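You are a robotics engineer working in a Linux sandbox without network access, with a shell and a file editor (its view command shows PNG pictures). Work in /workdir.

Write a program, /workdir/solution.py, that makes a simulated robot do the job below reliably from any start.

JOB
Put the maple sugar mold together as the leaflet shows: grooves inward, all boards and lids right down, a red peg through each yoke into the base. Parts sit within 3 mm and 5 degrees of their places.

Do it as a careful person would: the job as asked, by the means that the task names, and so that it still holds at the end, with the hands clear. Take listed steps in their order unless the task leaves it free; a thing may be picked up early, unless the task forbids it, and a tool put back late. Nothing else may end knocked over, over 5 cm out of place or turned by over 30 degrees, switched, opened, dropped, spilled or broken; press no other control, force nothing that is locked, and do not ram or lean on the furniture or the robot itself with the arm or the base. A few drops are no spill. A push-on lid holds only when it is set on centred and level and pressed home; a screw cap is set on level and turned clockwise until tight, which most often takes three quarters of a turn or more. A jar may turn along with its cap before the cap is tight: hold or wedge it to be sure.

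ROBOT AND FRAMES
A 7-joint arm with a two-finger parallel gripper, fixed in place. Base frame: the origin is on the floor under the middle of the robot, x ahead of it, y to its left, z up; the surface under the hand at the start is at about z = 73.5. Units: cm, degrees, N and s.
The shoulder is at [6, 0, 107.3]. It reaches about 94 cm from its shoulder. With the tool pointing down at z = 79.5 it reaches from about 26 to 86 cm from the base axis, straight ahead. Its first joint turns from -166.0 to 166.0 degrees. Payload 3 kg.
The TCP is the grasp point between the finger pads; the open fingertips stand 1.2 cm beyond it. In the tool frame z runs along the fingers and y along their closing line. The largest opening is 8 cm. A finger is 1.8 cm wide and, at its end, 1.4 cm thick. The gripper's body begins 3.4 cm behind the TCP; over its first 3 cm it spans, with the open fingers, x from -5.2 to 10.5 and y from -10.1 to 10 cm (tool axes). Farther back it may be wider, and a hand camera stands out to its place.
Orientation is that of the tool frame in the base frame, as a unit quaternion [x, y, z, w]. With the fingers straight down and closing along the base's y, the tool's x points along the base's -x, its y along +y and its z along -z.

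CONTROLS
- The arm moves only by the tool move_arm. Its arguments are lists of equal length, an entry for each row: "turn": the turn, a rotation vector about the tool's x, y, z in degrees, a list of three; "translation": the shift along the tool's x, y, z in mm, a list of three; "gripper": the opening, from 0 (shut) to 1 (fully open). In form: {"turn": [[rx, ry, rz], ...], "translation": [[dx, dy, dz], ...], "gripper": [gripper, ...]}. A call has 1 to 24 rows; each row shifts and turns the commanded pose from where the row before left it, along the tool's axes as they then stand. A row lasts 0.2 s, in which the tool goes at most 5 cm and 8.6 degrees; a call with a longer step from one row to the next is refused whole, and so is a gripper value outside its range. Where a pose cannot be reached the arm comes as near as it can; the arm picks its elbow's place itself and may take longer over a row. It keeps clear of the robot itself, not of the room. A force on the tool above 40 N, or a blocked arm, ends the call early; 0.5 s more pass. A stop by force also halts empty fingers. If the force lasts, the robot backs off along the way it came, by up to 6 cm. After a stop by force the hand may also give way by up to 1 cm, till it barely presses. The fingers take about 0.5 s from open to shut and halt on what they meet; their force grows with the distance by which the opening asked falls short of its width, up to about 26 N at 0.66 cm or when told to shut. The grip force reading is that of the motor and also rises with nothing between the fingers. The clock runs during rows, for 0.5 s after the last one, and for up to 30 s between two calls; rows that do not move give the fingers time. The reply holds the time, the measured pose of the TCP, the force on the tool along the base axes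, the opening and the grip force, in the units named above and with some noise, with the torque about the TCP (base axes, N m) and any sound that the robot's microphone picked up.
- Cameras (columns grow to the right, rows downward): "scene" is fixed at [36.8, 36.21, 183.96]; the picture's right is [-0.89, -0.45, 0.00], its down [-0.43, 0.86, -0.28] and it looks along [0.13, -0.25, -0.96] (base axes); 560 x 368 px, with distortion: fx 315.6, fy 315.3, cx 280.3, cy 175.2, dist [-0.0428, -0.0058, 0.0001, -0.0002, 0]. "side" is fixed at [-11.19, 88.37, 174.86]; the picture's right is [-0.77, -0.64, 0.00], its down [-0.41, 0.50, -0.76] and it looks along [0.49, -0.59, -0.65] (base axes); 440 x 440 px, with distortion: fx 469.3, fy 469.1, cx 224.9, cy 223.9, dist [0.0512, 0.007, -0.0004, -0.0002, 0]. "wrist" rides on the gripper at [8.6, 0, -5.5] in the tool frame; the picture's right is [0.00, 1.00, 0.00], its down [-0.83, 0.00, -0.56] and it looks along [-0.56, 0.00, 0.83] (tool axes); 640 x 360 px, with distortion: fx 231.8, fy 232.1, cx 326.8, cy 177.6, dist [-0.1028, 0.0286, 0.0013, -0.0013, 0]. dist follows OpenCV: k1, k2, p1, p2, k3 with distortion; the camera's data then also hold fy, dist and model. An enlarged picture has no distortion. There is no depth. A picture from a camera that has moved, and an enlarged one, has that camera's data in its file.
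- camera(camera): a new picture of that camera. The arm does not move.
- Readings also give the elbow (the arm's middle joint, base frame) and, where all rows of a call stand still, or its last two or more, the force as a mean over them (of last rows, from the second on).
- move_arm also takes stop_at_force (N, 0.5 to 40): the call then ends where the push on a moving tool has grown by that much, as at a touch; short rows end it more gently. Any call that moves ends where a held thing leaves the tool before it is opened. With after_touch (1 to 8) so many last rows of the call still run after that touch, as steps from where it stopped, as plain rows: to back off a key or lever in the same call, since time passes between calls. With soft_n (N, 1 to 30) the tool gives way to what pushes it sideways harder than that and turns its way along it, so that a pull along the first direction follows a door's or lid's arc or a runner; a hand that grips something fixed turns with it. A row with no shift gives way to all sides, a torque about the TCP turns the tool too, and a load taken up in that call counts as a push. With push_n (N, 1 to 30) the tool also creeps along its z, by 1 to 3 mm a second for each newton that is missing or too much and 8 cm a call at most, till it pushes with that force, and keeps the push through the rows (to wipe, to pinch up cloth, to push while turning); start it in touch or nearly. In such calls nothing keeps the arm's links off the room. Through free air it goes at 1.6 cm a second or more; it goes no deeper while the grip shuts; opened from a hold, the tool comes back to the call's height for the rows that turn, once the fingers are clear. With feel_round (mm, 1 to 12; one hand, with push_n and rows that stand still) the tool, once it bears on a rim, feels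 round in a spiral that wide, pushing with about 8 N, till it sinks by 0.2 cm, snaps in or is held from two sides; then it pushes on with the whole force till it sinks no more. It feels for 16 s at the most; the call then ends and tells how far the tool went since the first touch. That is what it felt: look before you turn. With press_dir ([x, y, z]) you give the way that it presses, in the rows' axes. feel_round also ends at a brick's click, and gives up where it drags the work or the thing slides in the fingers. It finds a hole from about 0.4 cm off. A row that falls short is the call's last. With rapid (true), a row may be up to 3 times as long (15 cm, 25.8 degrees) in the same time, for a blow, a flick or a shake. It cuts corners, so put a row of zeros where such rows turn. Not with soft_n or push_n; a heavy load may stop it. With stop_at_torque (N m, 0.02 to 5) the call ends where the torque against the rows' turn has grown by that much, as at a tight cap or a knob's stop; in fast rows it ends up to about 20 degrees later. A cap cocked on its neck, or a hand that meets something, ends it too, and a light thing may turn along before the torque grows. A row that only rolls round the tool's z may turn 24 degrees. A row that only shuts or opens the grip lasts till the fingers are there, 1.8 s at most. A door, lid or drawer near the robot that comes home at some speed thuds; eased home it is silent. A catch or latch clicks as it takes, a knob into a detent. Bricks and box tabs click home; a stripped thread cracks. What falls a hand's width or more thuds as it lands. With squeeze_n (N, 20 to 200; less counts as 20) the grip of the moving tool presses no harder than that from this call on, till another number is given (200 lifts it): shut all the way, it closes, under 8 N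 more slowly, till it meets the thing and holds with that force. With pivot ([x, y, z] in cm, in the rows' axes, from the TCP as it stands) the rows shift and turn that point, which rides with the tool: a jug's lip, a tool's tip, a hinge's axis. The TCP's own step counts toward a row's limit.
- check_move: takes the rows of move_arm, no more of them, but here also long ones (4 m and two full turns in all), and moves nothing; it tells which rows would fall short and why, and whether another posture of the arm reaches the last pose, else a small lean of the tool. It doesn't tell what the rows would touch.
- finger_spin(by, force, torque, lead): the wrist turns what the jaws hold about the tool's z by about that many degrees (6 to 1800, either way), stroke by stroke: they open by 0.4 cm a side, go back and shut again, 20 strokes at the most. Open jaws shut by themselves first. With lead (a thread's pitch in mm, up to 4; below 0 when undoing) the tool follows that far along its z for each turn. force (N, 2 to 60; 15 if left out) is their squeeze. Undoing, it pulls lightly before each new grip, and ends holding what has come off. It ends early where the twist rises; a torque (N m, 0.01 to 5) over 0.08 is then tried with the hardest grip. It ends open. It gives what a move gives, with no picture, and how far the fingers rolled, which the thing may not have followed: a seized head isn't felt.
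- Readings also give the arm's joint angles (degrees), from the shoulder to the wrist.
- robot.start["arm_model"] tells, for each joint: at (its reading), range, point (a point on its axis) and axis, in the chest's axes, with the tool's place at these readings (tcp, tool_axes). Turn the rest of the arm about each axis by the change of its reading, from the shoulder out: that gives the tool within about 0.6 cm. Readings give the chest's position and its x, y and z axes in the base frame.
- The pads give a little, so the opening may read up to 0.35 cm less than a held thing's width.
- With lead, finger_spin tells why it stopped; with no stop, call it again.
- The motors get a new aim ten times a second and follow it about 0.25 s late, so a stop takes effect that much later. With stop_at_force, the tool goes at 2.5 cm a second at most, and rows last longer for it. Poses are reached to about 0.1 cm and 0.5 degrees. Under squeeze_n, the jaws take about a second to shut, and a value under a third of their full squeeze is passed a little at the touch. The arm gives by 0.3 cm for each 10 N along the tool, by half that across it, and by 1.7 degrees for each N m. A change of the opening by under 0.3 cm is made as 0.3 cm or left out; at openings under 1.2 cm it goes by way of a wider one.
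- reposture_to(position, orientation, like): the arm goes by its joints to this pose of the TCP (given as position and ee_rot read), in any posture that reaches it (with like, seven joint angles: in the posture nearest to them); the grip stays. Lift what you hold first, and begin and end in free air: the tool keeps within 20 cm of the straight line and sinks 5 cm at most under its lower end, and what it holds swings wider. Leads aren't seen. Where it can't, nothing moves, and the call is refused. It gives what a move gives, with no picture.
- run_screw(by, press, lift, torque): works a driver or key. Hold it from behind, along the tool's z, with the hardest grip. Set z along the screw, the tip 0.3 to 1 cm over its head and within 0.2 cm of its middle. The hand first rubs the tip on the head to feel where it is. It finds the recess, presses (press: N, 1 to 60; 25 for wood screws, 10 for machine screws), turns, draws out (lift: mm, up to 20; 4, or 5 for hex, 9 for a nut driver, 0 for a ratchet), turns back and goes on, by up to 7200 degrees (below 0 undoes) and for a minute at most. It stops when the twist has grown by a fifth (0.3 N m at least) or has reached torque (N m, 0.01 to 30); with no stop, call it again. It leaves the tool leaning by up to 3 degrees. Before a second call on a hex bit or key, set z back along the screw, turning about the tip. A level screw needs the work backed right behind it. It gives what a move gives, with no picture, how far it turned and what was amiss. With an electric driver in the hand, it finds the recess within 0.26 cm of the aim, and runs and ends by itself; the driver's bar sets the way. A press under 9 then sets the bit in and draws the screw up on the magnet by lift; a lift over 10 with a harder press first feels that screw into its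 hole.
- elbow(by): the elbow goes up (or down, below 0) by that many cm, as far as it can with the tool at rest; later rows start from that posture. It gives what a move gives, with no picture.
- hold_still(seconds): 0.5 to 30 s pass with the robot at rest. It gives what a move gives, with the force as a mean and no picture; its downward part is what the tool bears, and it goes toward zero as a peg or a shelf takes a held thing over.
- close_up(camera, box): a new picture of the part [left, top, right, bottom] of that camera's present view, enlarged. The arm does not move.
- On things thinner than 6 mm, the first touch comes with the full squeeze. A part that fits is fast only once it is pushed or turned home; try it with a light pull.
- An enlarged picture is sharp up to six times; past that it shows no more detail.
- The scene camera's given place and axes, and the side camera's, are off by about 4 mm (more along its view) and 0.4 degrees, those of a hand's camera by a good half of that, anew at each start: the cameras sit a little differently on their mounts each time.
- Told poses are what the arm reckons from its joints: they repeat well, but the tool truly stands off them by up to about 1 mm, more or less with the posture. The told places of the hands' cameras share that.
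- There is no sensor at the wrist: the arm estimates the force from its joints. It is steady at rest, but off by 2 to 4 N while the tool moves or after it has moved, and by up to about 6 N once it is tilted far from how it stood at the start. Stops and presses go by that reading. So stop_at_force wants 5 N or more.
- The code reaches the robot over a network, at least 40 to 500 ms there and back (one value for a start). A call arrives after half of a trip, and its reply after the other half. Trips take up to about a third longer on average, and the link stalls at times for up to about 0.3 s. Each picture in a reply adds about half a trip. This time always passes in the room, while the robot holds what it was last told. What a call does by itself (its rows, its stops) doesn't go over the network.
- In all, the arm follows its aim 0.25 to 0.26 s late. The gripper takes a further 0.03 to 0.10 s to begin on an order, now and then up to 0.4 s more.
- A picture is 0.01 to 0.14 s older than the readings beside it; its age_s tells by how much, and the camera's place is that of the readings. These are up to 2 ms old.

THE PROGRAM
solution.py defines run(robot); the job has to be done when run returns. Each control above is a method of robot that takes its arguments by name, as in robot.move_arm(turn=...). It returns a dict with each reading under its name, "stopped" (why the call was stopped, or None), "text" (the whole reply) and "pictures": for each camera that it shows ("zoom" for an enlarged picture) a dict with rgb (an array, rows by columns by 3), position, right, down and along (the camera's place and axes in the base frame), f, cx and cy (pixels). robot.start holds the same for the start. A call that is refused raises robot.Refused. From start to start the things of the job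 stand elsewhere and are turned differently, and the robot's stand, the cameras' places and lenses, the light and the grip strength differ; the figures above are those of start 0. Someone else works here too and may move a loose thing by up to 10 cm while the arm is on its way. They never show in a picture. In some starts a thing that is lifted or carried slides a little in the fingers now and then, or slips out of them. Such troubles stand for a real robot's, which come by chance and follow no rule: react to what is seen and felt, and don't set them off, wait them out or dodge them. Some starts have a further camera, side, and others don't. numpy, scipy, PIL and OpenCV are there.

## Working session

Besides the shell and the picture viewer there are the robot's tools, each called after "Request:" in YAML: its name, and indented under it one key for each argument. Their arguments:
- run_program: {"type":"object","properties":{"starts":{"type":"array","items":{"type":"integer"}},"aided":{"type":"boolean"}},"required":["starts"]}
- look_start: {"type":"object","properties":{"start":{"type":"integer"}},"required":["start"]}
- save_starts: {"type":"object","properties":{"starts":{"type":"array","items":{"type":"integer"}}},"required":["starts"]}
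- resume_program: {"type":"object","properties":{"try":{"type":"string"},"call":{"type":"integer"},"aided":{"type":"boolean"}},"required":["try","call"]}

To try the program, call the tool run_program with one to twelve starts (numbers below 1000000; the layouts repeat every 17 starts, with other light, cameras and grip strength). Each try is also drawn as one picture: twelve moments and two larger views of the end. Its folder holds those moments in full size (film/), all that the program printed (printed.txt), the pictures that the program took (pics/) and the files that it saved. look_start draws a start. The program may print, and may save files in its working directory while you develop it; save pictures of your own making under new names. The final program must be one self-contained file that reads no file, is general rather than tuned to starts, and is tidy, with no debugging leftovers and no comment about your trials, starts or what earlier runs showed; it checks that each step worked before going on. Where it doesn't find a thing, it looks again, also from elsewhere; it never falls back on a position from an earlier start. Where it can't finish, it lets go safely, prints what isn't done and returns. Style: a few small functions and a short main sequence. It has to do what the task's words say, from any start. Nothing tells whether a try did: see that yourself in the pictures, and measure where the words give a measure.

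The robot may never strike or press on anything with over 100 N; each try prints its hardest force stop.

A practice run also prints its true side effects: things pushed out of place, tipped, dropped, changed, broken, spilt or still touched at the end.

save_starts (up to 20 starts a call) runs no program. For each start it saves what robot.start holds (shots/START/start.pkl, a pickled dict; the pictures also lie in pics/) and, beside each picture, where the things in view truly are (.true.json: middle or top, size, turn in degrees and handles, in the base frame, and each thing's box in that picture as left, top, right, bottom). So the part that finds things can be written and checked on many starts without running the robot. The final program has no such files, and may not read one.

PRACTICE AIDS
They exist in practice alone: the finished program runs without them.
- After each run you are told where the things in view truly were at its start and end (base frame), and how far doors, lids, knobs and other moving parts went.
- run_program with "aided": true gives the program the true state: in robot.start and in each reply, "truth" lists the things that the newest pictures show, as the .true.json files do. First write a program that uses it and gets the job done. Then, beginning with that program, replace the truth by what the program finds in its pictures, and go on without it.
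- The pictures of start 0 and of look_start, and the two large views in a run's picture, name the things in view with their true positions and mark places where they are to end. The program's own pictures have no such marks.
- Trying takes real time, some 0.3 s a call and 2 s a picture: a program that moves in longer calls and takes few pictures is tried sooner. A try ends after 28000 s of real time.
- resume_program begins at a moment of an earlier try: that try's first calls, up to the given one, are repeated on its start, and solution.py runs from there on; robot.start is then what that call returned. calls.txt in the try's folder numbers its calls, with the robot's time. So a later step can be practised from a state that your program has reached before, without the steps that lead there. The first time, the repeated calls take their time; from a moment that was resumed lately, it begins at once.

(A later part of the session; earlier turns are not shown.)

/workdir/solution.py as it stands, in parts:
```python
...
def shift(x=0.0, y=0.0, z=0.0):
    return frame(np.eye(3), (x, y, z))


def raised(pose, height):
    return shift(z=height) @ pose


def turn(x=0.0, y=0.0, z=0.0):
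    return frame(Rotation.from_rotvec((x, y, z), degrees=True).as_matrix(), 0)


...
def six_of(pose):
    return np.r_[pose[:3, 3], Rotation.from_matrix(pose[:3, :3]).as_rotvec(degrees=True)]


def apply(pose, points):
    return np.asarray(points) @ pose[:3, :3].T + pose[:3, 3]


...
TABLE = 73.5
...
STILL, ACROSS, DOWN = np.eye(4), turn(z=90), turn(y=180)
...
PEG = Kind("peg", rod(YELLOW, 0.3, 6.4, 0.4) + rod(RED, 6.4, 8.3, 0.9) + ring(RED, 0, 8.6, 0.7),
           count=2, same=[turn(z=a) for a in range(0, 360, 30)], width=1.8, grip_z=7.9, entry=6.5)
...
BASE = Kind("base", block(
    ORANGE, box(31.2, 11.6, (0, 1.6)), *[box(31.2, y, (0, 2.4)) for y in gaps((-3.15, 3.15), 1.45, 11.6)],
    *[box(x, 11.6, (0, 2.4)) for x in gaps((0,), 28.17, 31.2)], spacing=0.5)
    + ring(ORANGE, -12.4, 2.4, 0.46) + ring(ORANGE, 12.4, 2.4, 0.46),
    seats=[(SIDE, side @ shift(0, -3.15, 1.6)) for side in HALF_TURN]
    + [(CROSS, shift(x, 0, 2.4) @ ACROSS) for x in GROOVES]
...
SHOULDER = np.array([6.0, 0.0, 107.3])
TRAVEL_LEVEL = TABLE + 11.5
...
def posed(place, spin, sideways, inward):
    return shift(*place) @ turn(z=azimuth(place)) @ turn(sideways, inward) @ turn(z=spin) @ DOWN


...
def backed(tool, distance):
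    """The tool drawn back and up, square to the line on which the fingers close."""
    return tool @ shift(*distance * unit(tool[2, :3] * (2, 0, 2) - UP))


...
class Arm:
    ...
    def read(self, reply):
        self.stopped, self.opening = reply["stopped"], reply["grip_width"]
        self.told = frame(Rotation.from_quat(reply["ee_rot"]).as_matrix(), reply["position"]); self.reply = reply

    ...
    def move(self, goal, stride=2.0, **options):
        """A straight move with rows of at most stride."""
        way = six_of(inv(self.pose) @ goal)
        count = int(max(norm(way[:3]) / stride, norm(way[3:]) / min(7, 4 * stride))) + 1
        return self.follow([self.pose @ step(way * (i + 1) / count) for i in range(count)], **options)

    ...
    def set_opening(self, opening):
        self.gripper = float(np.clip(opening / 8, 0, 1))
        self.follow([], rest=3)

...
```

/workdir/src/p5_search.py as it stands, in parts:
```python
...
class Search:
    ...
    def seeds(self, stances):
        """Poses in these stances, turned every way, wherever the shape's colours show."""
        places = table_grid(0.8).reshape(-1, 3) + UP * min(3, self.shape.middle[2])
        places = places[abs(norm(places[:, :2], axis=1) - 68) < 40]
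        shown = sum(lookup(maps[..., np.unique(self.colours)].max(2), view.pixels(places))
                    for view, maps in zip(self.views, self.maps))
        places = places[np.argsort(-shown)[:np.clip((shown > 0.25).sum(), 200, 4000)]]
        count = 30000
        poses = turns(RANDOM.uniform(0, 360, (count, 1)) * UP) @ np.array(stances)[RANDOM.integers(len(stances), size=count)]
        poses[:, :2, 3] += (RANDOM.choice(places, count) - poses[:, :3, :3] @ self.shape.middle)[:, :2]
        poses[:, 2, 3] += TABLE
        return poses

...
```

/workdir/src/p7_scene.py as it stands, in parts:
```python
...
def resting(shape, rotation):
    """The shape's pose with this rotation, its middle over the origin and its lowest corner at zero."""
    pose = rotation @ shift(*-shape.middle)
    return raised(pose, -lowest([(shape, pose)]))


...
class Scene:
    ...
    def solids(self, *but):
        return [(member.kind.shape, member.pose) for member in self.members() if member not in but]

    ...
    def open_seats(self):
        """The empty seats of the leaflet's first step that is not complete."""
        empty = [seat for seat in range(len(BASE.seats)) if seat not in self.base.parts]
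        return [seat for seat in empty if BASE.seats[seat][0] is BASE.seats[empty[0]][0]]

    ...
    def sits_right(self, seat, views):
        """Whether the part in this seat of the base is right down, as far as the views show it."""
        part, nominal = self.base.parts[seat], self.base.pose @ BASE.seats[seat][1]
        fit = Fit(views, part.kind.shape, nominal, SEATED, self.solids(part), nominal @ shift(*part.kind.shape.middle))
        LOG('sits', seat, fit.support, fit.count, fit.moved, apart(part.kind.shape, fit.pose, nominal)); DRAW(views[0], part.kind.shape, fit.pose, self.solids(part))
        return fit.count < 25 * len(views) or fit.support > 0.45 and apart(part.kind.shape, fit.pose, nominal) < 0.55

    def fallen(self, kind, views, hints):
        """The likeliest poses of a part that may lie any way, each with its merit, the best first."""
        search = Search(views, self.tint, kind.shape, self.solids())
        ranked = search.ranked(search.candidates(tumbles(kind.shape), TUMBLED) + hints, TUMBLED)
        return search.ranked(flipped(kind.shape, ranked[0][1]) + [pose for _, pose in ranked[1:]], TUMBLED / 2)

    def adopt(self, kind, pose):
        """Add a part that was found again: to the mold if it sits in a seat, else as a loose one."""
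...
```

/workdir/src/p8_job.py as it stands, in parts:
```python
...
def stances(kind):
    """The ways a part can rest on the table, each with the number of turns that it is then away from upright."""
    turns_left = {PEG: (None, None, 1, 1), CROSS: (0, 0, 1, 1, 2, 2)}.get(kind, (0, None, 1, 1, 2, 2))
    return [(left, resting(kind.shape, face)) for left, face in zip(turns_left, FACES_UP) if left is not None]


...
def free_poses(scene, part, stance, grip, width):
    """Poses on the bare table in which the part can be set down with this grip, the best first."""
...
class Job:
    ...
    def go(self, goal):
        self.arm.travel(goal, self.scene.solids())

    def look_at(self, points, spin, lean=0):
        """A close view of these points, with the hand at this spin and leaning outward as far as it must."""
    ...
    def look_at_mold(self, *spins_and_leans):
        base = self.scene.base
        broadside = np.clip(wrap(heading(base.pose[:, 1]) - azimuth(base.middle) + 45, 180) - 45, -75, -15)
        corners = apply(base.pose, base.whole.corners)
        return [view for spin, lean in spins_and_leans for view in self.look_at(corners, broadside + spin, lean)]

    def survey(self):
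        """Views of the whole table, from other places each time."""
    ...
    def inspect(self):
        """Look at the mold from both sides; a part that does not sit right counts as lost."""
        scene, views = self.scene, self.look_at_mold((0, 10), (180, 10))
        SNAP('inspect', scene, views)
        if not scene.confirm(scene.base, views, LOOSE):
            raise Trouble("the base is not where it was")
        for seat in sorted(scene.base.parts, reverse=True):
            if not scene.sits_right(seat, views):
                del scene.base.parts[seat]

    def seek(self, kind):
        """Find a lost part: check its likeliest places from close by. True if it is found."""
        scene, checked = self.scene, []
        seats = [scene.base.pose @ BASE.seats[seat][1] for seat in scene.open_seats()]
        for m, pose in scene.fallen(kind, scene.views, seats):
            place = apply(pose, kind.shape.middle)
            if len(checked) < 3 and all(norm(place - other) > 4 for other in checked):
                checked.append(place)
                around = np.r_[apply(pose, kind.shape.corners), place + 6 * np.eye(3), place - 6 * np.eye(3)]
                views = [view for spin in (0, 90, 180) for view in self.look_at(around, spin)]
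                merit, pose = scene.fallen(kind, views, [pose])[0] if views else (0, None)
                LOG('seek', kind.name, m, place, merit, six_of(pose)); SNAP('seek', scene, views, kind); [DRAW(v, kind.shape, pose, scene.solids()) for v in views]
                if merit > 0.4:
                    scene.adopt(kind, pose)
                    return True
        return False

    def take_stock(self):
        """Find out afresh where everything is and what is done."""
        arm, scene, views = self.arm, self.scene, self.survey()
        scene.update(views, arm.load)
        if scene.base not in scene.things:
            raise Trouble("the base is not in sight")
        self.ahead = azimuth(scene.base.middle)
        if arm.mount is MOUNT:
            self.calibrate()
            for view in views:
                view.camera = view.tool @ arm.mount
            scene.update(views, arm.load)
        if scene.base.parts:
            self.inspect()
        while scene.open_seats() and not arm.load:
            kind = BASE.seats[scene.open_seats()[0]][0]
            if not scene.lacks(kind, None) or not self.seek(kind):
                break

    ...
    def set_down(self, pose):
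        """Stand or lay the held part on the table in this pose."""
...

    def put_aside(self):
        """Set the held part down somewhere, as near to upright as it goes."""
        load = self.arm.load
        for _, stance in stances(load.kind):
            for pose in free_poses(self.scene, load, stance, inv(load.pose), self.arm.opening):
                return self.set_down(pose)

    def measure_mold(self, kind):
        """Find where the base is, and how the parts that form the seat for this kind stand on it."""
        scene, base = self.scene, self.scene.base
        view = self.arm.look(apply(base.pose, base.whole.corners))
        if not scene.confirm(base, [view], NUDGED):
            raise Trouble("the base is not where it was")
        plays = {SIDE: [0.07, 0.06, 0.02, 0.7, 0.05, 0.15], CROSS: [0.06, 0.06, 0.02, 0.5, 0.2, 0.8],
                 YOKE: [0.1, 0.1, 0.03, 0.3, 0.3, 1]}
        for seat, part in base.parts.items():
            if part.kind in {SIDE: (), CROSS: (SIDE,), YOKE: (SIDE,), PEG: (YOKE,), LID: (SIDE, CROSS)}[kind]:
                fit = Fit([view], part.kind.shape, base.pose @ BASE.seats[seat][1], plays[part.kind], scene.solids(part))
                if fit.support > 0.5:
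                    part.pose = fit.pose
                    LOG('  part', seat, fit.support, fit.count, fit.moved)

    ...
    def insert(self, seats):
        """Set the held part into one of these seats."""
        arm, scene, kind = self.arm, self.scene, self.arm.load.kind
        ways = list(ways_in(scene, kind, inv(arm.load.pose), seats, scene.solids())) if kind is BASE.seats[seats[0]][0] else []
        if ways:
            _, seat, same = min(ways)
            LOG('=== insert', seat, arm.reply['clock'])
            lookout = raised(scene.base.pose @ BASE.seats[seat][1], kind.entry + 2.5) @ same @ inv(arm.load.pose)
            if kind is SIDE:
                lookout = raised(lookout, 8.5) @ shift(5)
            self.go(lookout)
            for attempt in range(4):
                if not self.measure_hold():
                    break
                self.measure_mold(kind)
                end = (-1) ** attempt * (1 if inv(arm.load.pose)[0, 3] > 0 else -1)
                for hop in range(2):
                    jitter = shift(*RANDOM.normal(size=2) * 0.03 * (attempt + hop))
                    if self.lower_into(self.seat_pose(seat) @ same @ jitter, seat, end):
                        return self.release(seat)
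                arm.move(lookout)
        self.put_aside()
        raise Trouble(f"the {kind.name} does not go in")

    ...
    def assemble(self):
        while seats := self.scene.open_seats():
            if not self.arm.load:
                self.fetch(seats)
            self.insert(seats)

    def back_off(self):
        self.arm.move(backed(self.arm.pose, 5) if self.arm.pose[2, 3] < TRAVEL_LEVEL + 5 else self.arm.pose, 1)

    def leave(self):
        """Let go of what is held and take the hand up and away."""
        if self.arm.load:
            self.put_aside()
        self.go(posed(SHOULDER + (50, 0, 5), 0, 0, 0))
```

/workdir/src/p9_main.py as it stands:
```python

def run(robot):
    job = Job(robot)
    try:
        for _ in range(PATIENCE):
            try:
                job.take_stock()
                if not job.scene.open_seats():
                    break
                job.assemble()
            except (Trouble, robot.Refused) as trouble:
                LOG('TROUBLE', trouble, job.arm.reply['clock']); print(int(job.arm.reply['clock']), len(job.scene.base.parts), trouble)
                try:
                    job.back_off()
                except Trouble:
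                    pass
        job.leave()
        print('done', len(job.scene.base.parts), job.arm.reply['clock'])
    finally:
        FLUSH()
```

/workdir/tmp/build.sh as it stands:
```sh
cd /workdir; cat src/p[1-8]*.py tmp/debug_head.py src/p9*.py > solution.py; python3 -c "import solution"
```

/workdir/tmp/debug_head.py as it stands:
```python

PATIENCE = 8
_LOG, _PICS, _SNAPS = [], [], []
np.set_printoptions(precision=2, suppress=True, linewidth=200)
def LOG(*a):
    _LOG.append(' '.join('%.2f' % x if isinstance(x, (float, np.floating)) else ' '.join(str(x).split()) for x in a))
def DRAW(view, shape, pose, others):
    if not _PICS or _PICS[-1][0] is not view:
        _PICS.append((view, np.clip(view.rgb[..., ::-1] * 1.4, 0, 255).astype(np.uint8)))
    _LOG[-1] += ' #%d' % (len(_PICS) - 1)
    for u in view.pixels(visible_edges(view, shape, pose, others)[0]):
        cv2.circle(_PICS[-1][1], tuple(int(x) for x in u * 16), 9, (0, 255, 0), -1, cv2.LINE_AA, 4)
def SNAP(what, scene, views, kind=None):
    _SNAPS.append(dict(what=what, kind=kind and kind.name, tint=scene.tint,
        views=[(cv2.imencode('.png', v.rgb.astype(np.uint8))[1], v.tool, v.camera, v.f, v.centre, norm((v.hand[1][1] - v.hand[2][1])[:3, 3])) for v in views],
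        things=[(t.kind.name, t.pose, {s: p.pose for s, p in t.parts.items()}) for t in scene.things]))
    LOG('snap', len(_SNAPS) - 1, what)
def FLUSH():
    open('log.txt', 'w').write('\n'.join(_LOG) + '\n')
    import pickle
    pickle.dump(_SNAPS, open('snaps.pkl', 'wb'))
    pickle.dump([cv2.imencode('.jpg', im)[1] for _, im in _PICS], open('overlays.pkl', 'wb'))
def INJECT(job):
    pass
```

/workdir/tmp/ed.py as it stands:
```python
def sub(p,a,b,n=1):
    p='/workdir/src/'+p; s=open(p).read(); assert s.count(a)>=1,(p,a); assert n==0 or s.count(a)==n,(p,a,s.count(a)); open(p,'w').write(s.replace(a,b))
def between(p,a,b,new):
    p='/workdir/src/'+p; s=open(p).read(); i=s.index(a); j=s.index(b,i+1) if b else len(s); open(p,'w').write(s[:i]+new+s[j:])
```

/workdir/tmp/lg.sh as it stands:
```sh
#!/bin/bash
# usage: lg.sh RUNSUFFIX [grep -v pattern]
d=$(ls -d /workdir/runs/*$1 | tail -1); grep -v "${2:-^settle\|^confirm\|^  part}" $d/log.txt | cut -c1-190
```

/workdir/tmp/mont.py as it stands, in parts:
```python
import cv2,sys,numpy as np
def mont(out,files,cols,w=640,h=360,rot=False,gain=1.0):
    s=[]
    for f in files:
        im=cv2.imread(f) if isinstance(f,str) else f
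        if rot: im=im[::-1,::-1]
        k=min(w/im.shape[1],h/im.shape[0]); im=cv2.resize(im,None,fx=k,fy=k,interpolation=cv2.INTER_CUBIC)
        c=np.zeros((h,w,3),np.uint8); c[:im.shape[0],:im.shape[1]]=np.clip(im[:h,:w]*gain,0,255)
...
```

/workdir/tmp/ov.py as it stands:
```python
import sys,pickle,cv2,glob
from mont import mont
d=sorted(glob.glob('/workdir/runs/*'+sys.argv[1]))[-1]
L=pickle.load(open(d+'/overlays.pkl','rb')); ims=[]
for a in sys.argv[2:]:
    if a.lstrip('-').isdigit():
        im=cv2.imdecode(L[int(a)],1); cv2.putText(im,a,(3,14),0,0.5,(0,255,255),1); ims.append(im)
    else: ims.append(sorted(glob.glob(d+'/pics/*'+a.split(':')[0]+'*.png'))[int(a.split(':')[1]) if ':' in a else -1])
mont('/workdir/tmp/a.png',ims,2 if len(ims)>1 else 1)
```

View /workdir/tmp/a.png

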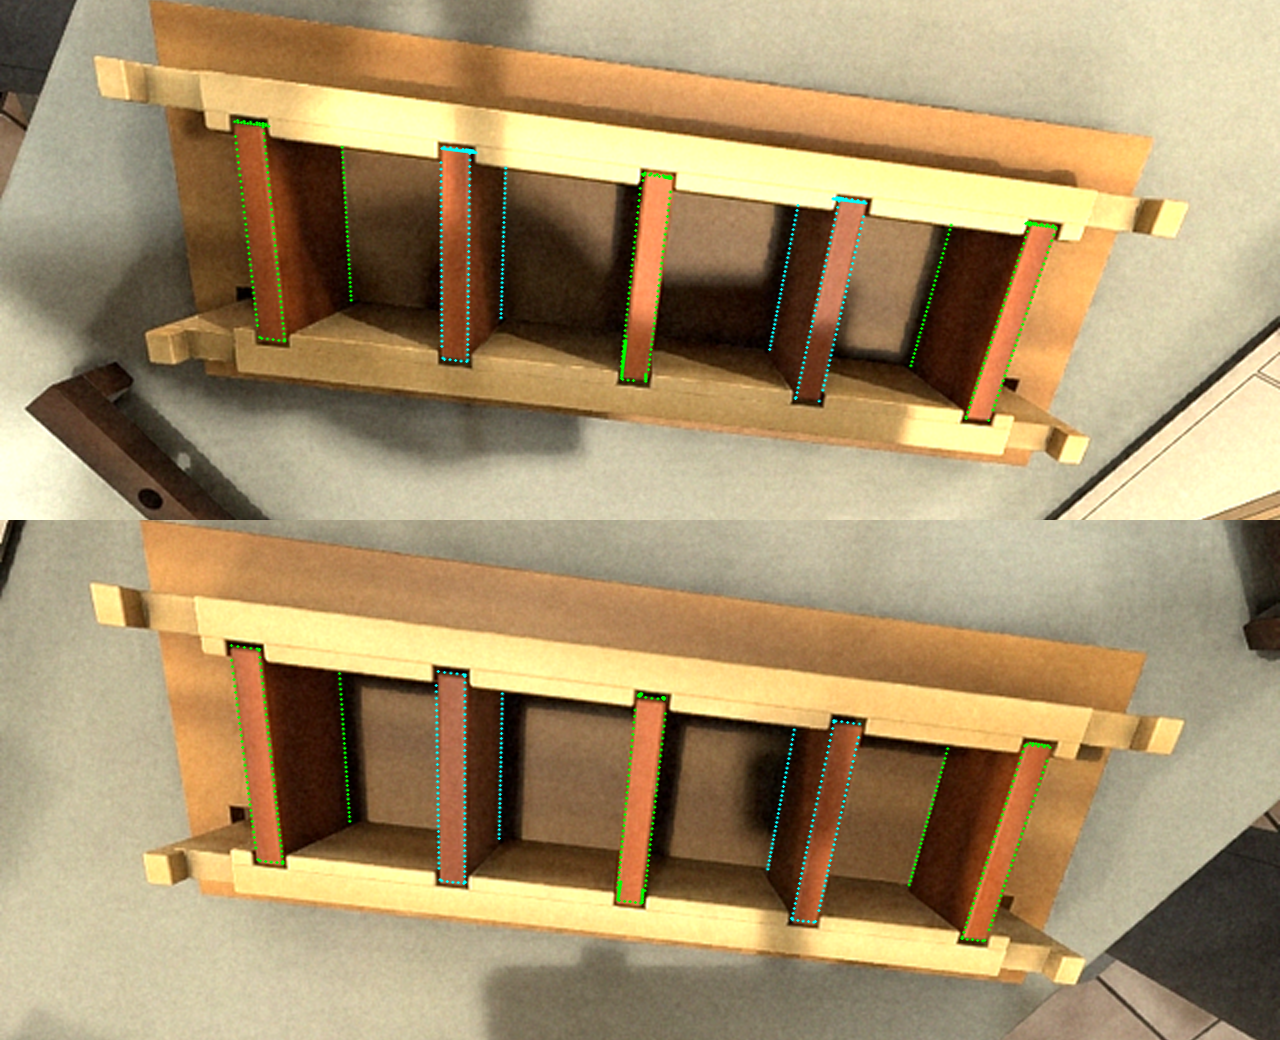

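```bash
cd /workdir/tmp && python3 - <<'E'
from ed import *
sub('p8_job.py','self.look_at_mold((0, 10), (180, 10))','self.look_at_mold((0, -6), (180, -6))')
sub('p7_scene.py','fit.pose, nominal) < 0.55','fit.pose, nominal) < 0.62')
sub('p5_search.py','abs(norm(places[:, :2], axis=1) - 68) < 40','abs(norm(places[:, :2], axis=1) - 62) < 38')
between('p8_job.py','    def seek(self, kind):','    def take_stock','''    def seek(self, kind, mishap):
        """Find a lost part: look from close by at its likeliest places and where it was lost. True if it is found."""
        scene, checked = self.scene, []
        seats = [scene.base.pose @ BASE.seats[seat][1] for seat in scene.open_seats()]
        guesses = [(merit - norm(pose[:2, 3] - mishap) / 150, 6, pose) for merit, pose in scene.fallen(kind, scene.views, seats)]
        guesses.append((0.4, 12, shift(*mishap, TABLE) @ resting(kind.shape, STILL)))
        for m, spread, pose in sorted(guesses, key=lambda guess: -guess[0]):
            place = apply(pose, kind.shape.middle)
            if len(checked) < 4 and all(norm(place - other) > 4 for other in checked):
                checked.append(place)
                around = np.r_[apply(pose, kind.shape.corners), place + spread * np.diag([1, 1, 0]), place - spread * np.diag([1, 1, 0])]
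                views = [view for spin in (0, 90, 180) for view in self.look_at(around, spin)]
                merit, pose = scene.fallen(kind, views, [pose])[0] if views else (0, STILL)
                LOG('seek', kind.name, m, place, merit, six_of(pose)); SNAP('seek', scene, views, kind); [DRAW(v, kind.shape, pose, scene.solids()) for v in views]
                if merit > 0.4:
                    scene.adopt(kind, pose)
                    return True
        return False

''')
sub('p8_job.py','''        arm, scene, views = self.arm, self.scene, self.survey()
''','''        arm, scene, mishap = self.arm, self.scene, self.arm.pose[:2, 3]
        views = self.survey()
''')
sub('p8_job.py','not self.seek(kind):','not self.seek(kind, mishap):')
between('p8_job.py','    def put_aside(self):','    def measure_mold','''    def put_aside(self):
        """Set the held part down somewhere: as near to upright as it goes, else leaning."""
        load = self.arm.load
        leaning = [resting(load.kind.shape, DOWN @ turn(y=lean) @ load.pose) for lean in (55, -55, 30, -30, 0)]
        for stance in [stance for _, stance in stances(load.kind)] + leaning:
            for pose in free_poses(self.scene, load, stance, inv(load.pose), self.arm.opening):
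                return self.set_down(pose)

''')
sub('p8_job.py','RANDOM.normal(size=2) * 0.03 * (attempt + hop))','RANDOM.normal(size=2) * (0.06 if kind is PEG else 0.03) * (attempt + hop))')
between('p8_job.py','    def back_off(self):',None,'''    def back_off(self):
        if self.arm.pose[2, 3] < TRAVEL_LEVEL + 5:
            self.arm.move(backed(self.arm.pose, 5), 1)

    def leave(self):
        """Set down what is held and take the hand up and away."""
        self.back_off()
        if self.arm.load:
            self.put_aside()
        self.go(posed(SHOULDER + (50, 0, 5), 0, 0, 0))

''')
open('/workdir/src/p9_main.py','w').write('''

def run(robot):
    robot = WRAP(robot)
    job = Job(robot)
    try:
        for _ in range(PATIENCE):
            try:
                job.back_off()
                job.take_stock()
                if not job.scene.open_seats():
                    break
                job.assemble()
            except (Trouble, robot.Refused) as trouble:
                LOG('TROUBLE', trouble, job.arm.reply['clock']); print(int(job.arm.reply['clock']), len(job.scene.base.parts), trouble)
            except Enough:
                break
        job.leave()
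        print('done', len(job.scene.base.parts), job.arm.reply['clock'])
    finally:
        FLUSH()
''')
s=open('debug_head.py').read()
s=s[:s.index('def INJECT')].replace('PATIENCE = 8\n','')+'''class Enough(Exception):
    pass
class WRAP:
    """own fault injection: opens the fingers in a row of the move after a pick"""
    def __init__(self, robot):
        self._r, self.drop, self.n = robot, None, {}
        self.rng = np.random.default_rng(int(abs(robot.start['position'][0]) * 100) + SEED)
    def __getattr__(self, name):
        return getattr(self._r, name)
    def move_arm(self, **k):
        if self.drop is None:
            return self._r.move_arm(**k)
        (row, w), self.drop = self.drop, None
        row = min(row, len(k['turn']) - 2)
        k = dict(turn=k['turn'][:row + 2], translation=k['translation'][:row + 2], gripper=[0.0] * row + [min(1, (w + 0.8) / 8)] * 2)
        self._r.move_arm(**k)
        r = self._r.move_arm(turn=[[0, 0, 0]] * 5, translation=[[0, 0, 0]] * 5, gripper=[k['gripper'][-1]] * 2 + [0.0] * 3)
        LOG('INJECTED', row, r['position'])
        return r
def INJECT(job):
    w, arm = job.arm.robot, job.arm
    name = arm.load.kind.name
    n = w.n[name] = w.n.get(name, 0) + 1
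    if STOP_AT == name: raise Enough()
    if n in TIP.get(name, ()):
        pose = next(free_poses(job.scene, arm.load, resting(arm.load.kind.shape, STILL), inv(arm.load.pose), arm.opening))
        tool = raised(pose, 4) @ inv(arm.load.pose) @ turn(x=w.rng.choice([-35, 35]))
        job.go(tool); arm.set_opening(7); arm.move(raised(arm.pose, 8)); LOG('TIPPED'); arm.set_opening(0)
    elif n in DROP.get(name, ()) or w.rng.random() < CHANCE:
        w.drop = (int(w.rng.integers(*ROWS)), arm.opening)
'''
open('debug_head.py','w').write(s)
open('build.sh','w').write('''cd /workdir; (cat src/p[1-8]*.py; echo "PATIENCE, SEED, STOP_AT, TIP, DROP, CHANCE, ROWS = 10, 0, None, {}, {}, 0, (3, 11)"; echo "$1"; cat tmp/debug_head.py src/p9*.py) > solution.py; python3 -c "import solution"
''')
E
bash build.sh
```

```text
(no output)
```

Request:
run_program:
  starts: [2,7,8,9]

```text
start 2: the program ran to its end; ended at 851 s after 452 calls; force stops 0; side effects: none; picture: runs/015_start2/film.png
truly, at the start (base frame, cm): sugar mold base middle [62.2, 18.8, 74.7], turned -159.0 degrees; grooved side board middle [74.4, 55.3, 76.9], turned -69.0 degrees; grooved side board middle [69.3, 53.4, 76.9], turned 111.0 degrees; cross board middle [51.6, 52.1, 76.5], turned -90.0 degrees; cross board middle [51.6, 47.9, 76.5], turned -90.0 degrees; cross board middle [51.6, 43.7, 76.5], turned -90.0 degrees; cross board middle [51.6, 39.5, 76.5], turned -90.0 degrees; cross board middle [51.6, 35.3, 76.5], turned -90.0 degrees; dark yoke middle [49.3, -5.3, 75.1], turned -77.0 degrees; red peg middle [52.2, -24.3, 78.4], turned -60.0 degrees; dark yoke middle [49.6, -12.9, 75.1], turned -119.0 degrees; red peg middle [56.5, -21.7, 78.4], turned -60.0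 degrees; press lid middle [69.1, 0.6, 75.3], turned -91.0 degrees; press lid middle [67.7, -7.7, 75.3], turned -115.0 degrees; press lid middle [79.5, -8.5, 75.3], turned -81.0 degrees; press lid middle [74.4, -18.1, 75.3], turned 81.0 degrees
truly, at the end (base frame, cm): sugar mold base middle [62.2, 18.7, 74.7], turned -158.0 degrees; grooved side board middle [63.3, 15.7, 77.9], turned -158.0 degrees; grooved side board middle [61.1, 21.6, 77.9], turned 22.0 degrees; cross board middle [67.0, 20.6, 78.3], turned -159.0 degrees; cross board middle [62.2, 18.7, 78.3], turned -159.0 degrees; cross board middle [52.5, 14.8, 78.3], turned 21.0 degrees; cross board middle [57.4, 16.8, 78.3], turned 21.0 degrees; cross board middle [71.8, 22.5, 78.3], turned 21.0 degrees; dark yoke middle [73.7, 23.1, 79.7], turned 21.0 degrees; red peg middle [73.7, 23.2, 79.1], turned -38.0 degrees; dark yoke middle [50.7, 14.0, 79.7], turned 21.0 degrees; red peg middle [50.6, 14.0, 79.1], turned -54.0 degrees; press lid middle [55.0, 15.7, 81.7], turned -159.0 degrees; press lid middle [59.8, 17.6, 81.7], turned -159.0 degrees; press lid middle [69.4, 21.5, 81.7], turned 21.0 degrees; press lid middle [64.7, 19.6, 81.7], turned -159.0 degrees
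441 8 the yoke fell out of the fingers
done 15 851.2

start 7: the program ran to its end; ended at 714 s after 455 calls; force stops 0; side effects: none; picture: runs/015_start7/film.png
truly, at the start (base frame, cm): sugar mold base middle [73.2, 12.5, 74.7], turned -91.0 degrees; grooved side board middle [81.0, 47.9, 76.9], turned -84.0 degrees; grooved side board middle [75.6, 47.3, 76.9], turned 96.0 degrees; cross board middle [60.7, 52.5, 76.5], turned -85.0 degrees; cross board middle [61.1, 48.3, 76.5], turned -85.0 degrees; cross board middle [61.4, 44.1, 76.5], turned -85.0 degrees; cross board middle [61.8, 39.9, 76.5], turned -85.0 degrees; cross board middle [62.1, 35.8, 76.5], turned -85.0 degrees; dark yoke middle [56.6, 0.4, 75.1], turned -83.0 degrees; red peg middle [63.0, -31.4, 78.4], turned -67.0 degrees; dark yoke middle [57.8, -19.4, 75.1], turned -80.0 degrees; red peg middle [67.6, -29.4, 78.4], turned -67.0 degrees; press lid middle [65.7, -9.4, 75.3], turned -123.0 degrees; press lid middle [72.1, -21.4, 75.3], turned -91.0 degrees; press lid middle [76.4, -10.8, 75.3], turned 70.0 degrees; press lid middle [90.3, -18.7, 75.3], turned -74.0 degrees
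truly, at the end (base frame, cm): sugar mold base middle [73.2, 12.5, 74.7], turned -91.0 degrees; grooved side board middle [76.3, 12.4, 77.9], turned -91.0 degrees; grooved side board middle [70.0, 12.5, 77.9], turned 89.0 degrees; cross board middle [73.4, 22.8, 78.3], turned -91.0 degrees; cross board middle [73.3, 17.7, 78.3], turned -91.0 degrees; cross board middle [73.2, 12.5, 78.3], turned -91.0 degrees; cross board middle [73.1, 7.2, 78.3], turned -91.0 degrees; cross board middle [73.1, 2.0, 78.3], turned -91.0 degrees; dark yoke middle [73.3, 24.8, 79.7], turned -91.0 degrees; red peg middle [73.3, 24.8, 79.1], turned -30.0 degrees; dark yoke middle [73.0, 0.0, 79.7], turned -91.0 degrees; red peg middle [73.0, 0.0, 79.1], turned -21.0 degrees; press lid middle [73.4, 20.3, 81.7], turned -91.0 degrees; press lid middle [73.1, 4.6, 81.7], turned -91.0 degrees; press lid middle [73.3, 15.0, 81.7], turned 89.0 degrees; press lid middle [73.1, 9.8, 81.7], turned -90.0 degrees
450 10 the peg fell out of the fingers
done 15 714.5

start 8: the program ran to its end; ended at 1833 s after 937 calls; force stops 0; side effects: none; picture: runs/015_start8/film.png
truly, at the start (base frame, cm): sugar mold base middle [35.5, 49.8, 74.7], turned 90.0 degrees; grooved side board middle [22.8, 81.5, 76.9], turned -37.0 degrees; grooved side board middle [19.5, 77.1, 76.9], turned 143.0 degrees; cross board middle [7.2, 71.8, 76.5], turned -70.0 degrees; cross board middle [8.6, 67.9, 76.5], turned -70.0 degrees; cross board middle [10.0, 63.9, 76.5], turned -70.0 degrees; cross board middle [11.5, 60.0, 76.5], turned -70.0 degrees; cross board middle [12.9, 56.0, 76.5], turned -70.0 degrees; dark yoke middle [43.3, 26.8, 75.1], turned 112.0 degrees; red peg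 middle [68.0, 27.5, 78.4], turned -77.0 degrees; dark yoke middle [47.8, 20.3, 75.1], turned -63.0 degrees; red peg middle [72.9, 28.6, 78.4], turned -77.0 degrees; press lid middle [53.5, 37.0, 75.3], turned -33.0 degrees; press lid middle [61.5, 34.3, 75.3], turned -54.0 degrees; press lid middle [66.8, 48.3, 75.3], turned -59.0 degrees; press lid middle [73.9, 39.6, 75.3], turned -40.0 degrees
truly, at the end (base frame, cm): sugar mold base middle [35.5, 49.7, 74.7], turned 90.0 degrees; grooved side board middle [38.7, 49.6, 77.9], turned -90.0 degrees; grooved side board middle [32.4, 49.7, 77.9], turned 90.0 degrees; cross board middle [35.6, 60.0, 78.3], turned -91.0 degrees; cross board middle [35.5, 54.8, 78.3], turned -90.0 degrees; cross board middle [35.5, 49.6, 78.3], turned -91.0 degrees; cross board middle [35.5, 44.5, 78.3], turned -90.0 degrees; cross board middle [35.5, 39.2, 78.3], turned -91.0 degrees; dark yoke middle [35.5, 37.2, 79.7], turned -90.0 degrees; red peg middle [35.5, 37.2, 79.1], turned -90.0 degrees; dark yoke middle [35.7, 62.0, 79.7], turned 90.0 degrees; red peg middle [35.7, 62.0, 79.1], turned -60.0 degrees; press lid middle [45.1, 37.9, 75.2], turned -42.0 degrees; press lid middle [35.6, 47.1, 81.7], turned -91.0 degrees; press lid middle [35.5, 42.0, 81.7], turned -91.0 degrees; press lid middle [35.7, 52.3, 81.7], turned -90.0 degrees
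548 13 the lid fell out of the fingers
710 14 no lid can be got at
840 14 no lid can be got at
978 14 no lid can be got at
1119 14 no lid can be got at
1256 14 no lid can be got at
1396 14 no lid can be got at
1536 14 no lid can be got at
1677 14 no lid can be got at
1818 14 no lid can be got at
done 14 1832.5

start 9: the program ran to its end; ended at 1205 s after 662 calls; force stops 1, the hardest at 40 N; side effects: none; picture: runs/015_start9/film.png
truly, at the start (base frame, cm): sugar mold base middle [64.8, 16.8, 74.7], turned -81.0 degrees; grooved side board middle [69.4, 52.1, 76.9], turned -108.0 degrees; grooved side board middle [64.3, 53.8, 76.9], turned 72.0 degrees; cross board middle [48.6, 60.2, 76.5], turned -88.0 degrees; cross board middle [48.7, 56.0, 76.5], turned -88.0 degrees; cross board middle [48.9, 51.8, 76.5], turned -88.0 degrees; cross board middle [49.0, 47.6, 76.5], turned -88.0 degrees; cross board middle [49.2, 43.4, 76.5], turned -88.0 degrees; dark yoke middle [49.1, 5.6, 75.1], turned -160.0 degrees; red peg middle [44.3, -23.5, 78.4], turned -103.0 degrees; dark yoke middle [45.4, -6.9, 75.1], turned -42.0 degrees; red peg middle [49.2, -24.6, 78.4], turned -103.0 degrees; press lid middle [62.9, -6.8, 75.3], turned -96.0 degrees; press lid middle [63.8, -16.9, 75.3], turned -79.0 degrees; press lid middle [71.0, -5.5, 75.3], turned -90.0 degrees; press lid middle [72.7, -19.6, 75.3], turned 70.0 degrees
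truly, at the end (base frame, cm): sugar mold base middle [64.9, 16.6, 74.7], turned -82.0 degrees; grooved side board middle [68.1, 17.0, 77.9], turned -82.0 degrees; grooved side board middle [61.9, 16.1, 77.9], turned 99.0 degrees; cross board middle [66.6, 6.2, 78.3], turned 98.0 degrees; cross board middle [65.8, 11.4, 78.3], turned 98.0 degrees; cross board middle [65.1, 16.5, 78.3], turned 98.0 degrees; cross board middle [63.5, 26.8, 78.3], turned 98.0 degrees; cross board middle [64.3, 21.7, 78.3], turned -82.0 degrees; dark yoke middle [63.2, 28.7, 79.7], turned 98.0 degrees; red peg middle [63.1, 28.7, 79.1], turned -21.0 degrees; dark yoke middle [66.8, 4.2, 79.7], turned 98.0 degrees; red peg middle [66.8, 4.2, 79.1], turned -52.0 degrees; press lid middle [64.6, 19.1, 81.7], turned -82.0 degrees; press lid middle [66.1, 8.7, 81.7], turned -82.0 degrees; press lid middle [65.4, 13.9, 81.7], turned 99.0 degrees; press lid middle [63.9, 24.2, 81.7], turned 98.0 degrees
391 7 the yoke fell out of the fingers
535 7 the yoke is not where it was
658 7 the yoke is not where it was
668 7 the arm fell short
947 12 the lid does not go in
1035 13 the lid fell out of the fingers
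done 15 1204.8
```

```bash
cd /workdir/tmp && ./lg.sh 015_start8 | awk '/lid fell/{p=1} p' | grep -v '^sits\|^snap' | head -40; echo ------; ./lg.sh 015_start9 '^settle\|^  part\|^sits\|^confirm [^y]' | awk '/yoke fell/{p=1} p' | head -52
```

```text
TROUBLE the lid fell out of the fingers 548.00
find lid [] 0.00 [ 51.74 71.39 73.62 0.06 -0.05 -38.69]
seek lid 0.40 [46.32 43.03 75.3 ] 0.09 [ 44.73 38.22 75.36 -48.44 106.52 -92.56]
seek lid 0.08 [45.04 74.54 78.88] 0.07 [42.72 75.16 77.6 51.12 89.47 92.87]
seek lid -0.00 [50.48 68.65 77.38] 0.03 [ 50.14 68.35 76.15 -54.5 -46.13 -162.16]
seek lid -0.10 [35.04 52.56 81.1 ] 0.11 [34.99 52.64 79.64 5.37 2.86 -1.61]
=== pick lid [73.85 39.3 73.53 0.03 0. 49.74] grip [ 0. 0. 3. 0. -0. 90.] 0.00 1.80 4.20 [109.66 0.03 -0. ] 676.60
grip 1.70 24.00 [2.2, 0.7, 3.1]
=== insert 13 691.20
hold 0.61 174 [-0.03 0.04 -0.05 0.1 -0.37 -3.73] 1.70 #67
part 1 1.00 40 [ 0.03 -0.05 -0. 0.39 0. 0.02]
part 0 0.97 45 [-0.02 -0.02 -0. -0.29 -0. -0.04]
part 4 0.85 38 [ 0. 0.06 -0. -0.34 -0.01 -0.19]
enter [[23.9, 21.1, 4.7], [-24.0, -21.1, 5.0]] [0.6, 3.6, 1.4]
STOP stopped in row 5: the force on the tool change [0.4, 2.4, 3.4] [35.68, 52.32, 82.97] 706.60
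gap 0.14 [[24.0, 21.0, 1.3], [-23.9, -21.2, 1.4]] [0.4, 2.4, 3.4] [-0.2, 0.05, 0.05]
TROUBLE no lid can be got at 710.70
find lid [] 0.00 [ 51.05 71.36 73.55 0.03 -0.05 145.59]
seek lid 0.40 [35.73 52.33 75.3 ] 0.17 [ 35.66 59.11 79.2 53.34 52.04 -78.61]
seek lid 0.16 [44.87 74.42 80.14] 0.18 [ 43.68 73.49 77.55 -81.2 46.06 -46.43]
seek lid 0.05 [50.67 67.84 77.53] 0.09 [ 49.2 67.54 78.02 59.22 91.87 108.9 ]
seek lid -0.04 [36.38 57.73 81.15] 0 [ 34.16 56.83 76.76 -40.67 -54.69 -43.17]
TROUBLE no lid can be got at 840.20
find lid [] 0.16 [-21.39 83.2 73.49 -0.08 -0.05 135.34]
seek lid 0.40 [35.6 56.3 75.3] 0 [ 33.13 57.86 74.69 23.06 -3.56 -177.49]
seek lid 0.33 [50.93 66.78 79.42] 0.05 [ 51.2 66.72 77.13 -37.13 6.91 -56.22]
seek lid -0.01 [35.14 57.68 81.06] 0.04 [ 35. 57.82 79.55 6.57 2.55 179.8 ]
seek lid -0.07 [30.31 89.11 78.46] 0.20 [ 30.82 90.6 75.79 -60.45 -115.17 59.82]
TROUBLE no lid can be got at 978.30
find lid [] 0.00 [ 51.38 71.91 73.5 -0.1 -0.04 -55.86]
seek lid 0.40 [27.76 79.88 75.3 ] 0.15 [ 34.2 81.38 78.63 -36.86 61.82 -9.5 ]
seek lid 0.18 [49.73 67.08 80.94] 0.13 [ 50.02 67.45 75.82 -62.48 19.34 -60.29]
seek lid 0.08 [44.79 73.93 78.87] 0.14 [43.65 73.63 76.93 40.81 91.84 84.3 ]
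seek lid -0.05 [50.81 68.46 77.3 ] 0.03 [ 50.07 68.01 76.3 -31.53 40.49 16.82]
TROUBLE no lid can be got at 1119.50
find lid [] 0.07 [ 51.35 69.56 73.88 0.02 0.11 127.61]
seek lid 0.40 [47.65 63.61 75.3 ] 0.08 [ 51.41 66.68 78.63 63.39 -47.22 -23.49]
seek lid 0.36 [51.54 66.61 78.81] 0.03 [ 51.09 66.43 76.97 41.19 46.32 139. ]
seek lid 0.26 [44.8 74.53 80.35] 0.10 [ 43.62 73.65 77.46 -92.73 26.34 -67.23]
seek lid -0.09 [35.11 57.81 81.05] 0.10 [ 35.37 57.4 83.01 -175.24 1.62 1.55]
------
TROUBLE the yoke fell out of the fingers 391.90
confirm yoke 0.84 984 [-0.07 0.02 0.1 -0.02 -0.01 -0.03]
find yoke [] 0.39 [ 45.87 1.52 73.33 0.05 -0.13 144.03]
snap 2 survey
snap 3 inspect
seek yoke 0.84 [46.18 1.95 74.54] 0.71 [ 47.26 3.31 74.35 86.44 -29.31 -28.78]
snap 4 seek #30 #31 #32
=== pick yoke [ 47.26 3.31 74.3 86.55 -29.05 -29.05] grip [ -2.2 0. 2.5 -90. 0. 0. ] 0.00 1.40 2.70 [-41.09 -0. 0. ] 457.90
confirm yoke 0.98 201 [-0.01 -0.14 0.03 0.08 -0.01 0.01] #33
STOP stopped in row 6: the force on the tool passed [-1.1, 1.1, -0.5] [43.96, 2.44, 74.81] 476.80
grip 1.34 38.00 [-1.2, 1.4, -0.4]
=== set down [46.42 29.28 74.3 73.72 61.86 61.86] [47.86 -0.08 0.08]
hold 0.93 129 [-0.01 -0.03 -0.07 -0.02 0.03 -0.08] 1.34 #34
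STOP stopped in row 10: the force on the tool chang [0.2, 0.9, 0.5] [48.55, 26.77, 74.84] 492.50
down [ 0.09 0.09 0.06 0.06 -0.07 -0.15] [0.2, 0.9, 0.5] [7.1, 33.4, 20.2, 131.8, -34.3, 19.8, -23.0]
=== pick yoke [46.42 29.28 74.3 73.72 61.86 61.86] grip [ -0.27 0.65 2.5 -88.74 -17.65 17.65] 0.00 1.40 3.80 [ 46.29 16.26 -15.55] 495.80
confirm yoke 0.96 219 [ 0.05 0.03 0.01 -0.22 -0.28 -0.13] #35
grip 1.36 37.60 [-0.3, 1.8, -0.7]
=== set down [ 48.2 31.61 78.5 -46.72 80.93 46.72] [111.42 -63. -24.72]
hold 0.14 154 [-0.2 -0.03 0.18 0.05 -6.73 0.04] 1.36 #36
hold 0.16 155 [-0.5 -0.02 0.25 0.12 -9.07 0.03] 1.36 #36
STOP stopped in row 3: the force on the tool change [-0.5, -1.8, 2.8] [48.77, 34.27, 80.17] 521.70
down [-1.4 0.09 0.09 -0.19 -0.09 -0.09] [-0.5, -1.8, 2.8] [32.2, 39.5, 24.4, 121.3, -94.7, 80.2, -24.1]
=== pick yoke [ 48.2 31.61 78.5 -46.72 80.93 46.72] grip [ 0. 0. 3.7 0. -30. 0. ] 0.00 1.60 4.00 [ 21.68 -22.16 55.76] 525.10
confirm yoke 0.07 187 [-0.12 0.17 0.02 1.69 0.25 0.54] #37
TROUBLE the yoke is not where it was 535.00
confirm yoke 0.87 578 [ 0.04 0.14 0.03 -0.01 0.02 -0.32]
confirm yoke 0.23 811 [-0.32 0.53 -0.03 -0.1 0.05 1.83]
find yoke [] 0.31 [ 51.47 32.71 73.34 0.03 -0.04 151.37]
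snap 5 survey
snap 6 inspect
seek yoke 0.80 [51.19 31.93 74.54] 0.79 [ 50.44 30.65 74.44 -88.02 22.2 -23.28]
snap 7 seek #39 #40 #41
=== pick yoke [ 50.44 30.65 74.3 -87.9 22.73 -22.73] grip [ 0. 0. 2.5 88.74 -17.65 -17.65] 0.00 1.40 3.80 [-64.73 -20.35 -9.6 ] 601.60
confirm yoke 0.97 214 [ 0.08 -0.04 0.06 0.15 -0.23 0.05] #42
grip 1.36 37.70 [-1.6, -0.9, 3.1]
=== set down [ 50.5 22.55 78.5 116.4 20.53 -116.4 ] [ 81.81 -66.63 9.59]
hold 0.91 149 [ 0.02 -0.03 -0.17 -0.14 0.05 0.24] 1.36 #43
STOP stopped in row 10: the force on the tool chang [1.5, -0.8, 1.1] [47.94, 22.34, 78.56] 642.10
down [-0.05 -0.02 -0.04 0.11 -0.16 0.19] [1.5, -0.8, 1.1] [54.1, 40.3, -7.2, 117.1, -53.1, 75.9, -23.2]
=== pick yoke [ 50.5 22.55 78.5 116.4 20.53 -116.4 ] grip [ -2. 0. 2.5 -68.88 0. 166.3 ] 0.00 1.60 4.00 [ -7.23 -5.66 -44.64] 645.40
confirm yoke 0.43 265 [ 0.44 0.91 0.09 -0.46 1.16 -1.19] #44
TROUBLE the yoke is not where it was 658.00
miss [-2.12 3.63 -3.32 0.12 9.04 -4.98] (np.float64(0.0), np.float64(4.639582736327449e-16), np.float64(17.99999999994175)) [163.4, -35.6, -90.7, 105.4, -33.6, 85.6, 26.0]
TROUBLE the arm fell short 668.60
confirm yoke 0.90 987 [-0.07 -0.11 0.04 -0.02 0. -0.01]
confirm yoke 0.90 835 [ 1.11 1.14 0.14 0. -0.02 -4.85]
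snap 8 survey
snap 9 inspect
=== pick yoke [ 51.65 23.56 78.64 119.21 15.85 -119.16] grip [ 0. 0. 3.78 0. -38. 0. ] 10.00 1.60 4.00 [156.16 -21.03 -47.58] 705.20
confirm yoke 0.81 265 [ 0.16 0.17 -0. 0.52 -0.14 -0.36] #46
grip 1.52 38.40 [-1.3, 0.7, 2.6]
```

```bash
cd /workdir/tmp && python3 ov.py 015_start9 33 35 36 37 43 44; ./lg.sh 015_start8 | grep -n snap | head -8;  ./lg.sh 015_start9 '^settle\|^  part\|^sits\|^confirm' | awk '/=== pick lid/{n++} n==2' | cut -c1-150 | head -24
```

```text
12:snap 0 survey
19:snap 1 survey
164:snap 2 survey
165:snap 3 inspect
180:snap 4 seek #54 #55 #56
182:snap 5 seek #57 #58 #59
184:snap 6 seek #60 #61 #62
186:snap 7 seek #63 #64 #65
=== pick lid [ 72.48 -19.71 73.65 -0.03 -0.05 -20.44] grip [ 0. 0. 3. 0. -0. 90.] 0.00 1.80 4.20 [86.07 -0.02 -0.05] 913.60
grip 1.72 38.20 [-1.6, -0.5, -0.5]
=== insert 14 929.10
hold 0.50 172 [ 0.03 -0.03 -0.16 -0.13 -0.66 -0.18] 1.72 #67
hold 0.49 173 [ 0.03 -0.03 -0.16 -0.16 -0.66 -0.19] 1.72 #67
=== set down [49. 33. 73.5 0. 0. 20. ] [72.22 0.07 -0.02]
hold 0.68 173 [ 0.01 -0.03 -0.16 0.06 -0.22 -0.13] 1.72 #68
STOP stopped in row 10: the force on the tool chang [-1.7, 0.4, -0.7] [48.99, 32.94, 76.39] 944.50
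down [ 0.01 0. 0.09 -0.03 -0.22 0.08] [-1.7, 0.4, -0.7] [-11.4, 45.8, 45.2, 122.3, -58.0, 36.9, -34.0]
TROUBLE the lid does not go in 947.80
snap 10 survey
snap 11 inspect
```

View /workdir/tmp/a.png

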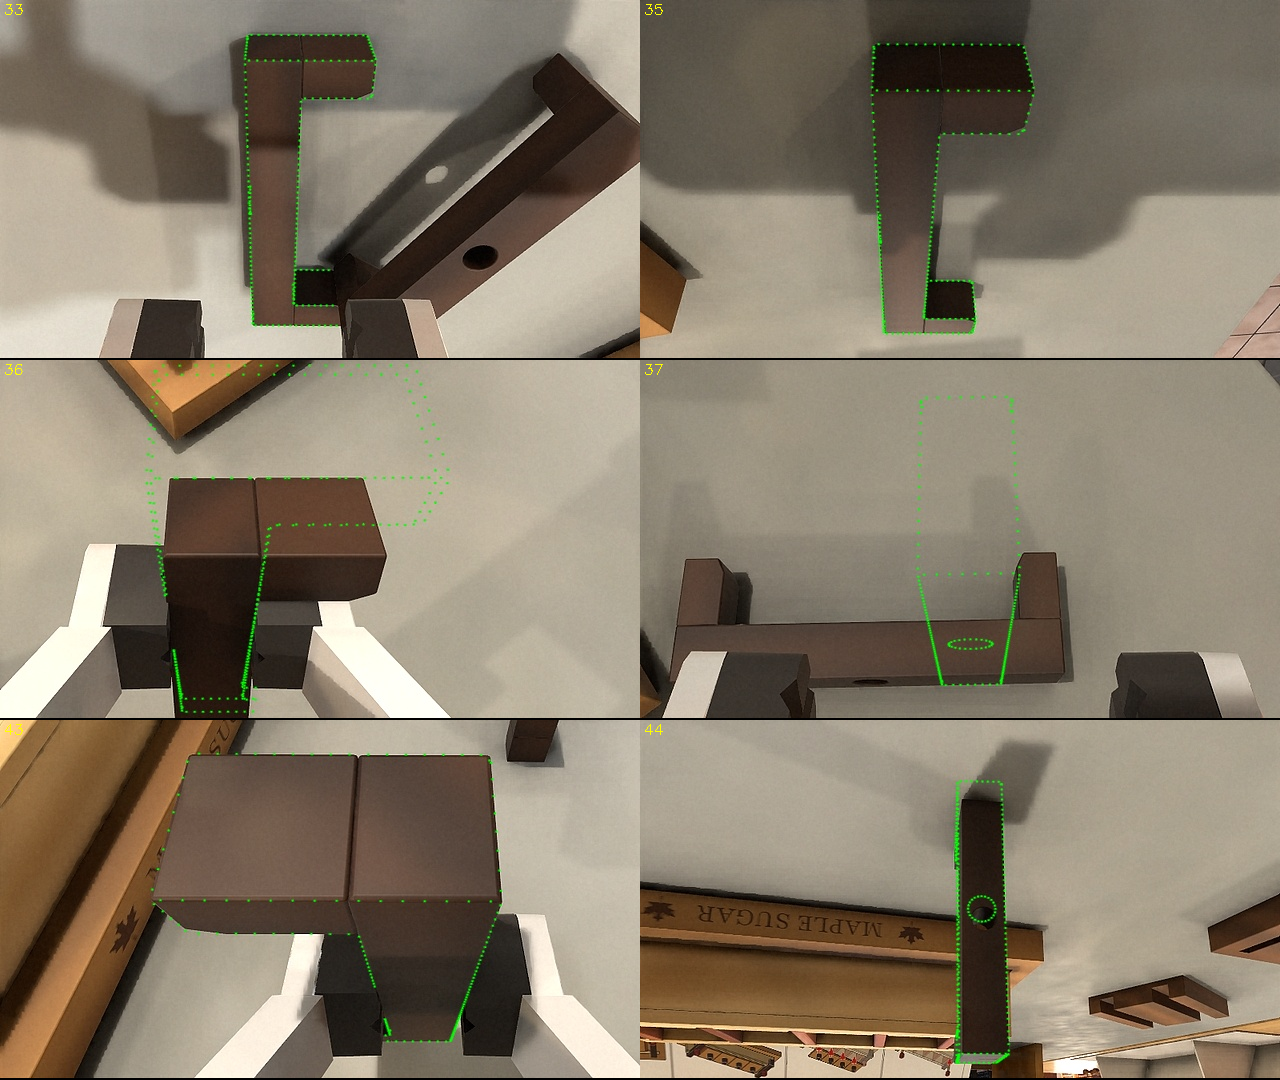

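```bash
cd /workdir/tmp && awk '$2>470 && $2<480' ../runs/015_start9/calls.txt | cut -c1-150; python3 ov.py 015_start8 54 55 56 ; cp a.png b.png; python3 - <<'E'
import pickle,cv2,numpy as np
from mont import mont
L=pickle.load(open('/workdir/runs/015_start8/overlays.pkl','rb')); ims=[cv2.imdecode(L[i],1) for i in (54,55,56)]
L=pickle.load(open('/workdir/runs/015_start9/overlays.pkl','rb')); ims+=[cv2.imdecode(L[67],1)]
mont('a.png',ims,2)
E
```

```text
257 471.9 s move_arm
258 473.0 s hold_still
259 473.2 s close_up
260 474.6 s move_arm
261 476.8 s move_arm
262 478.2 s move_arm
```

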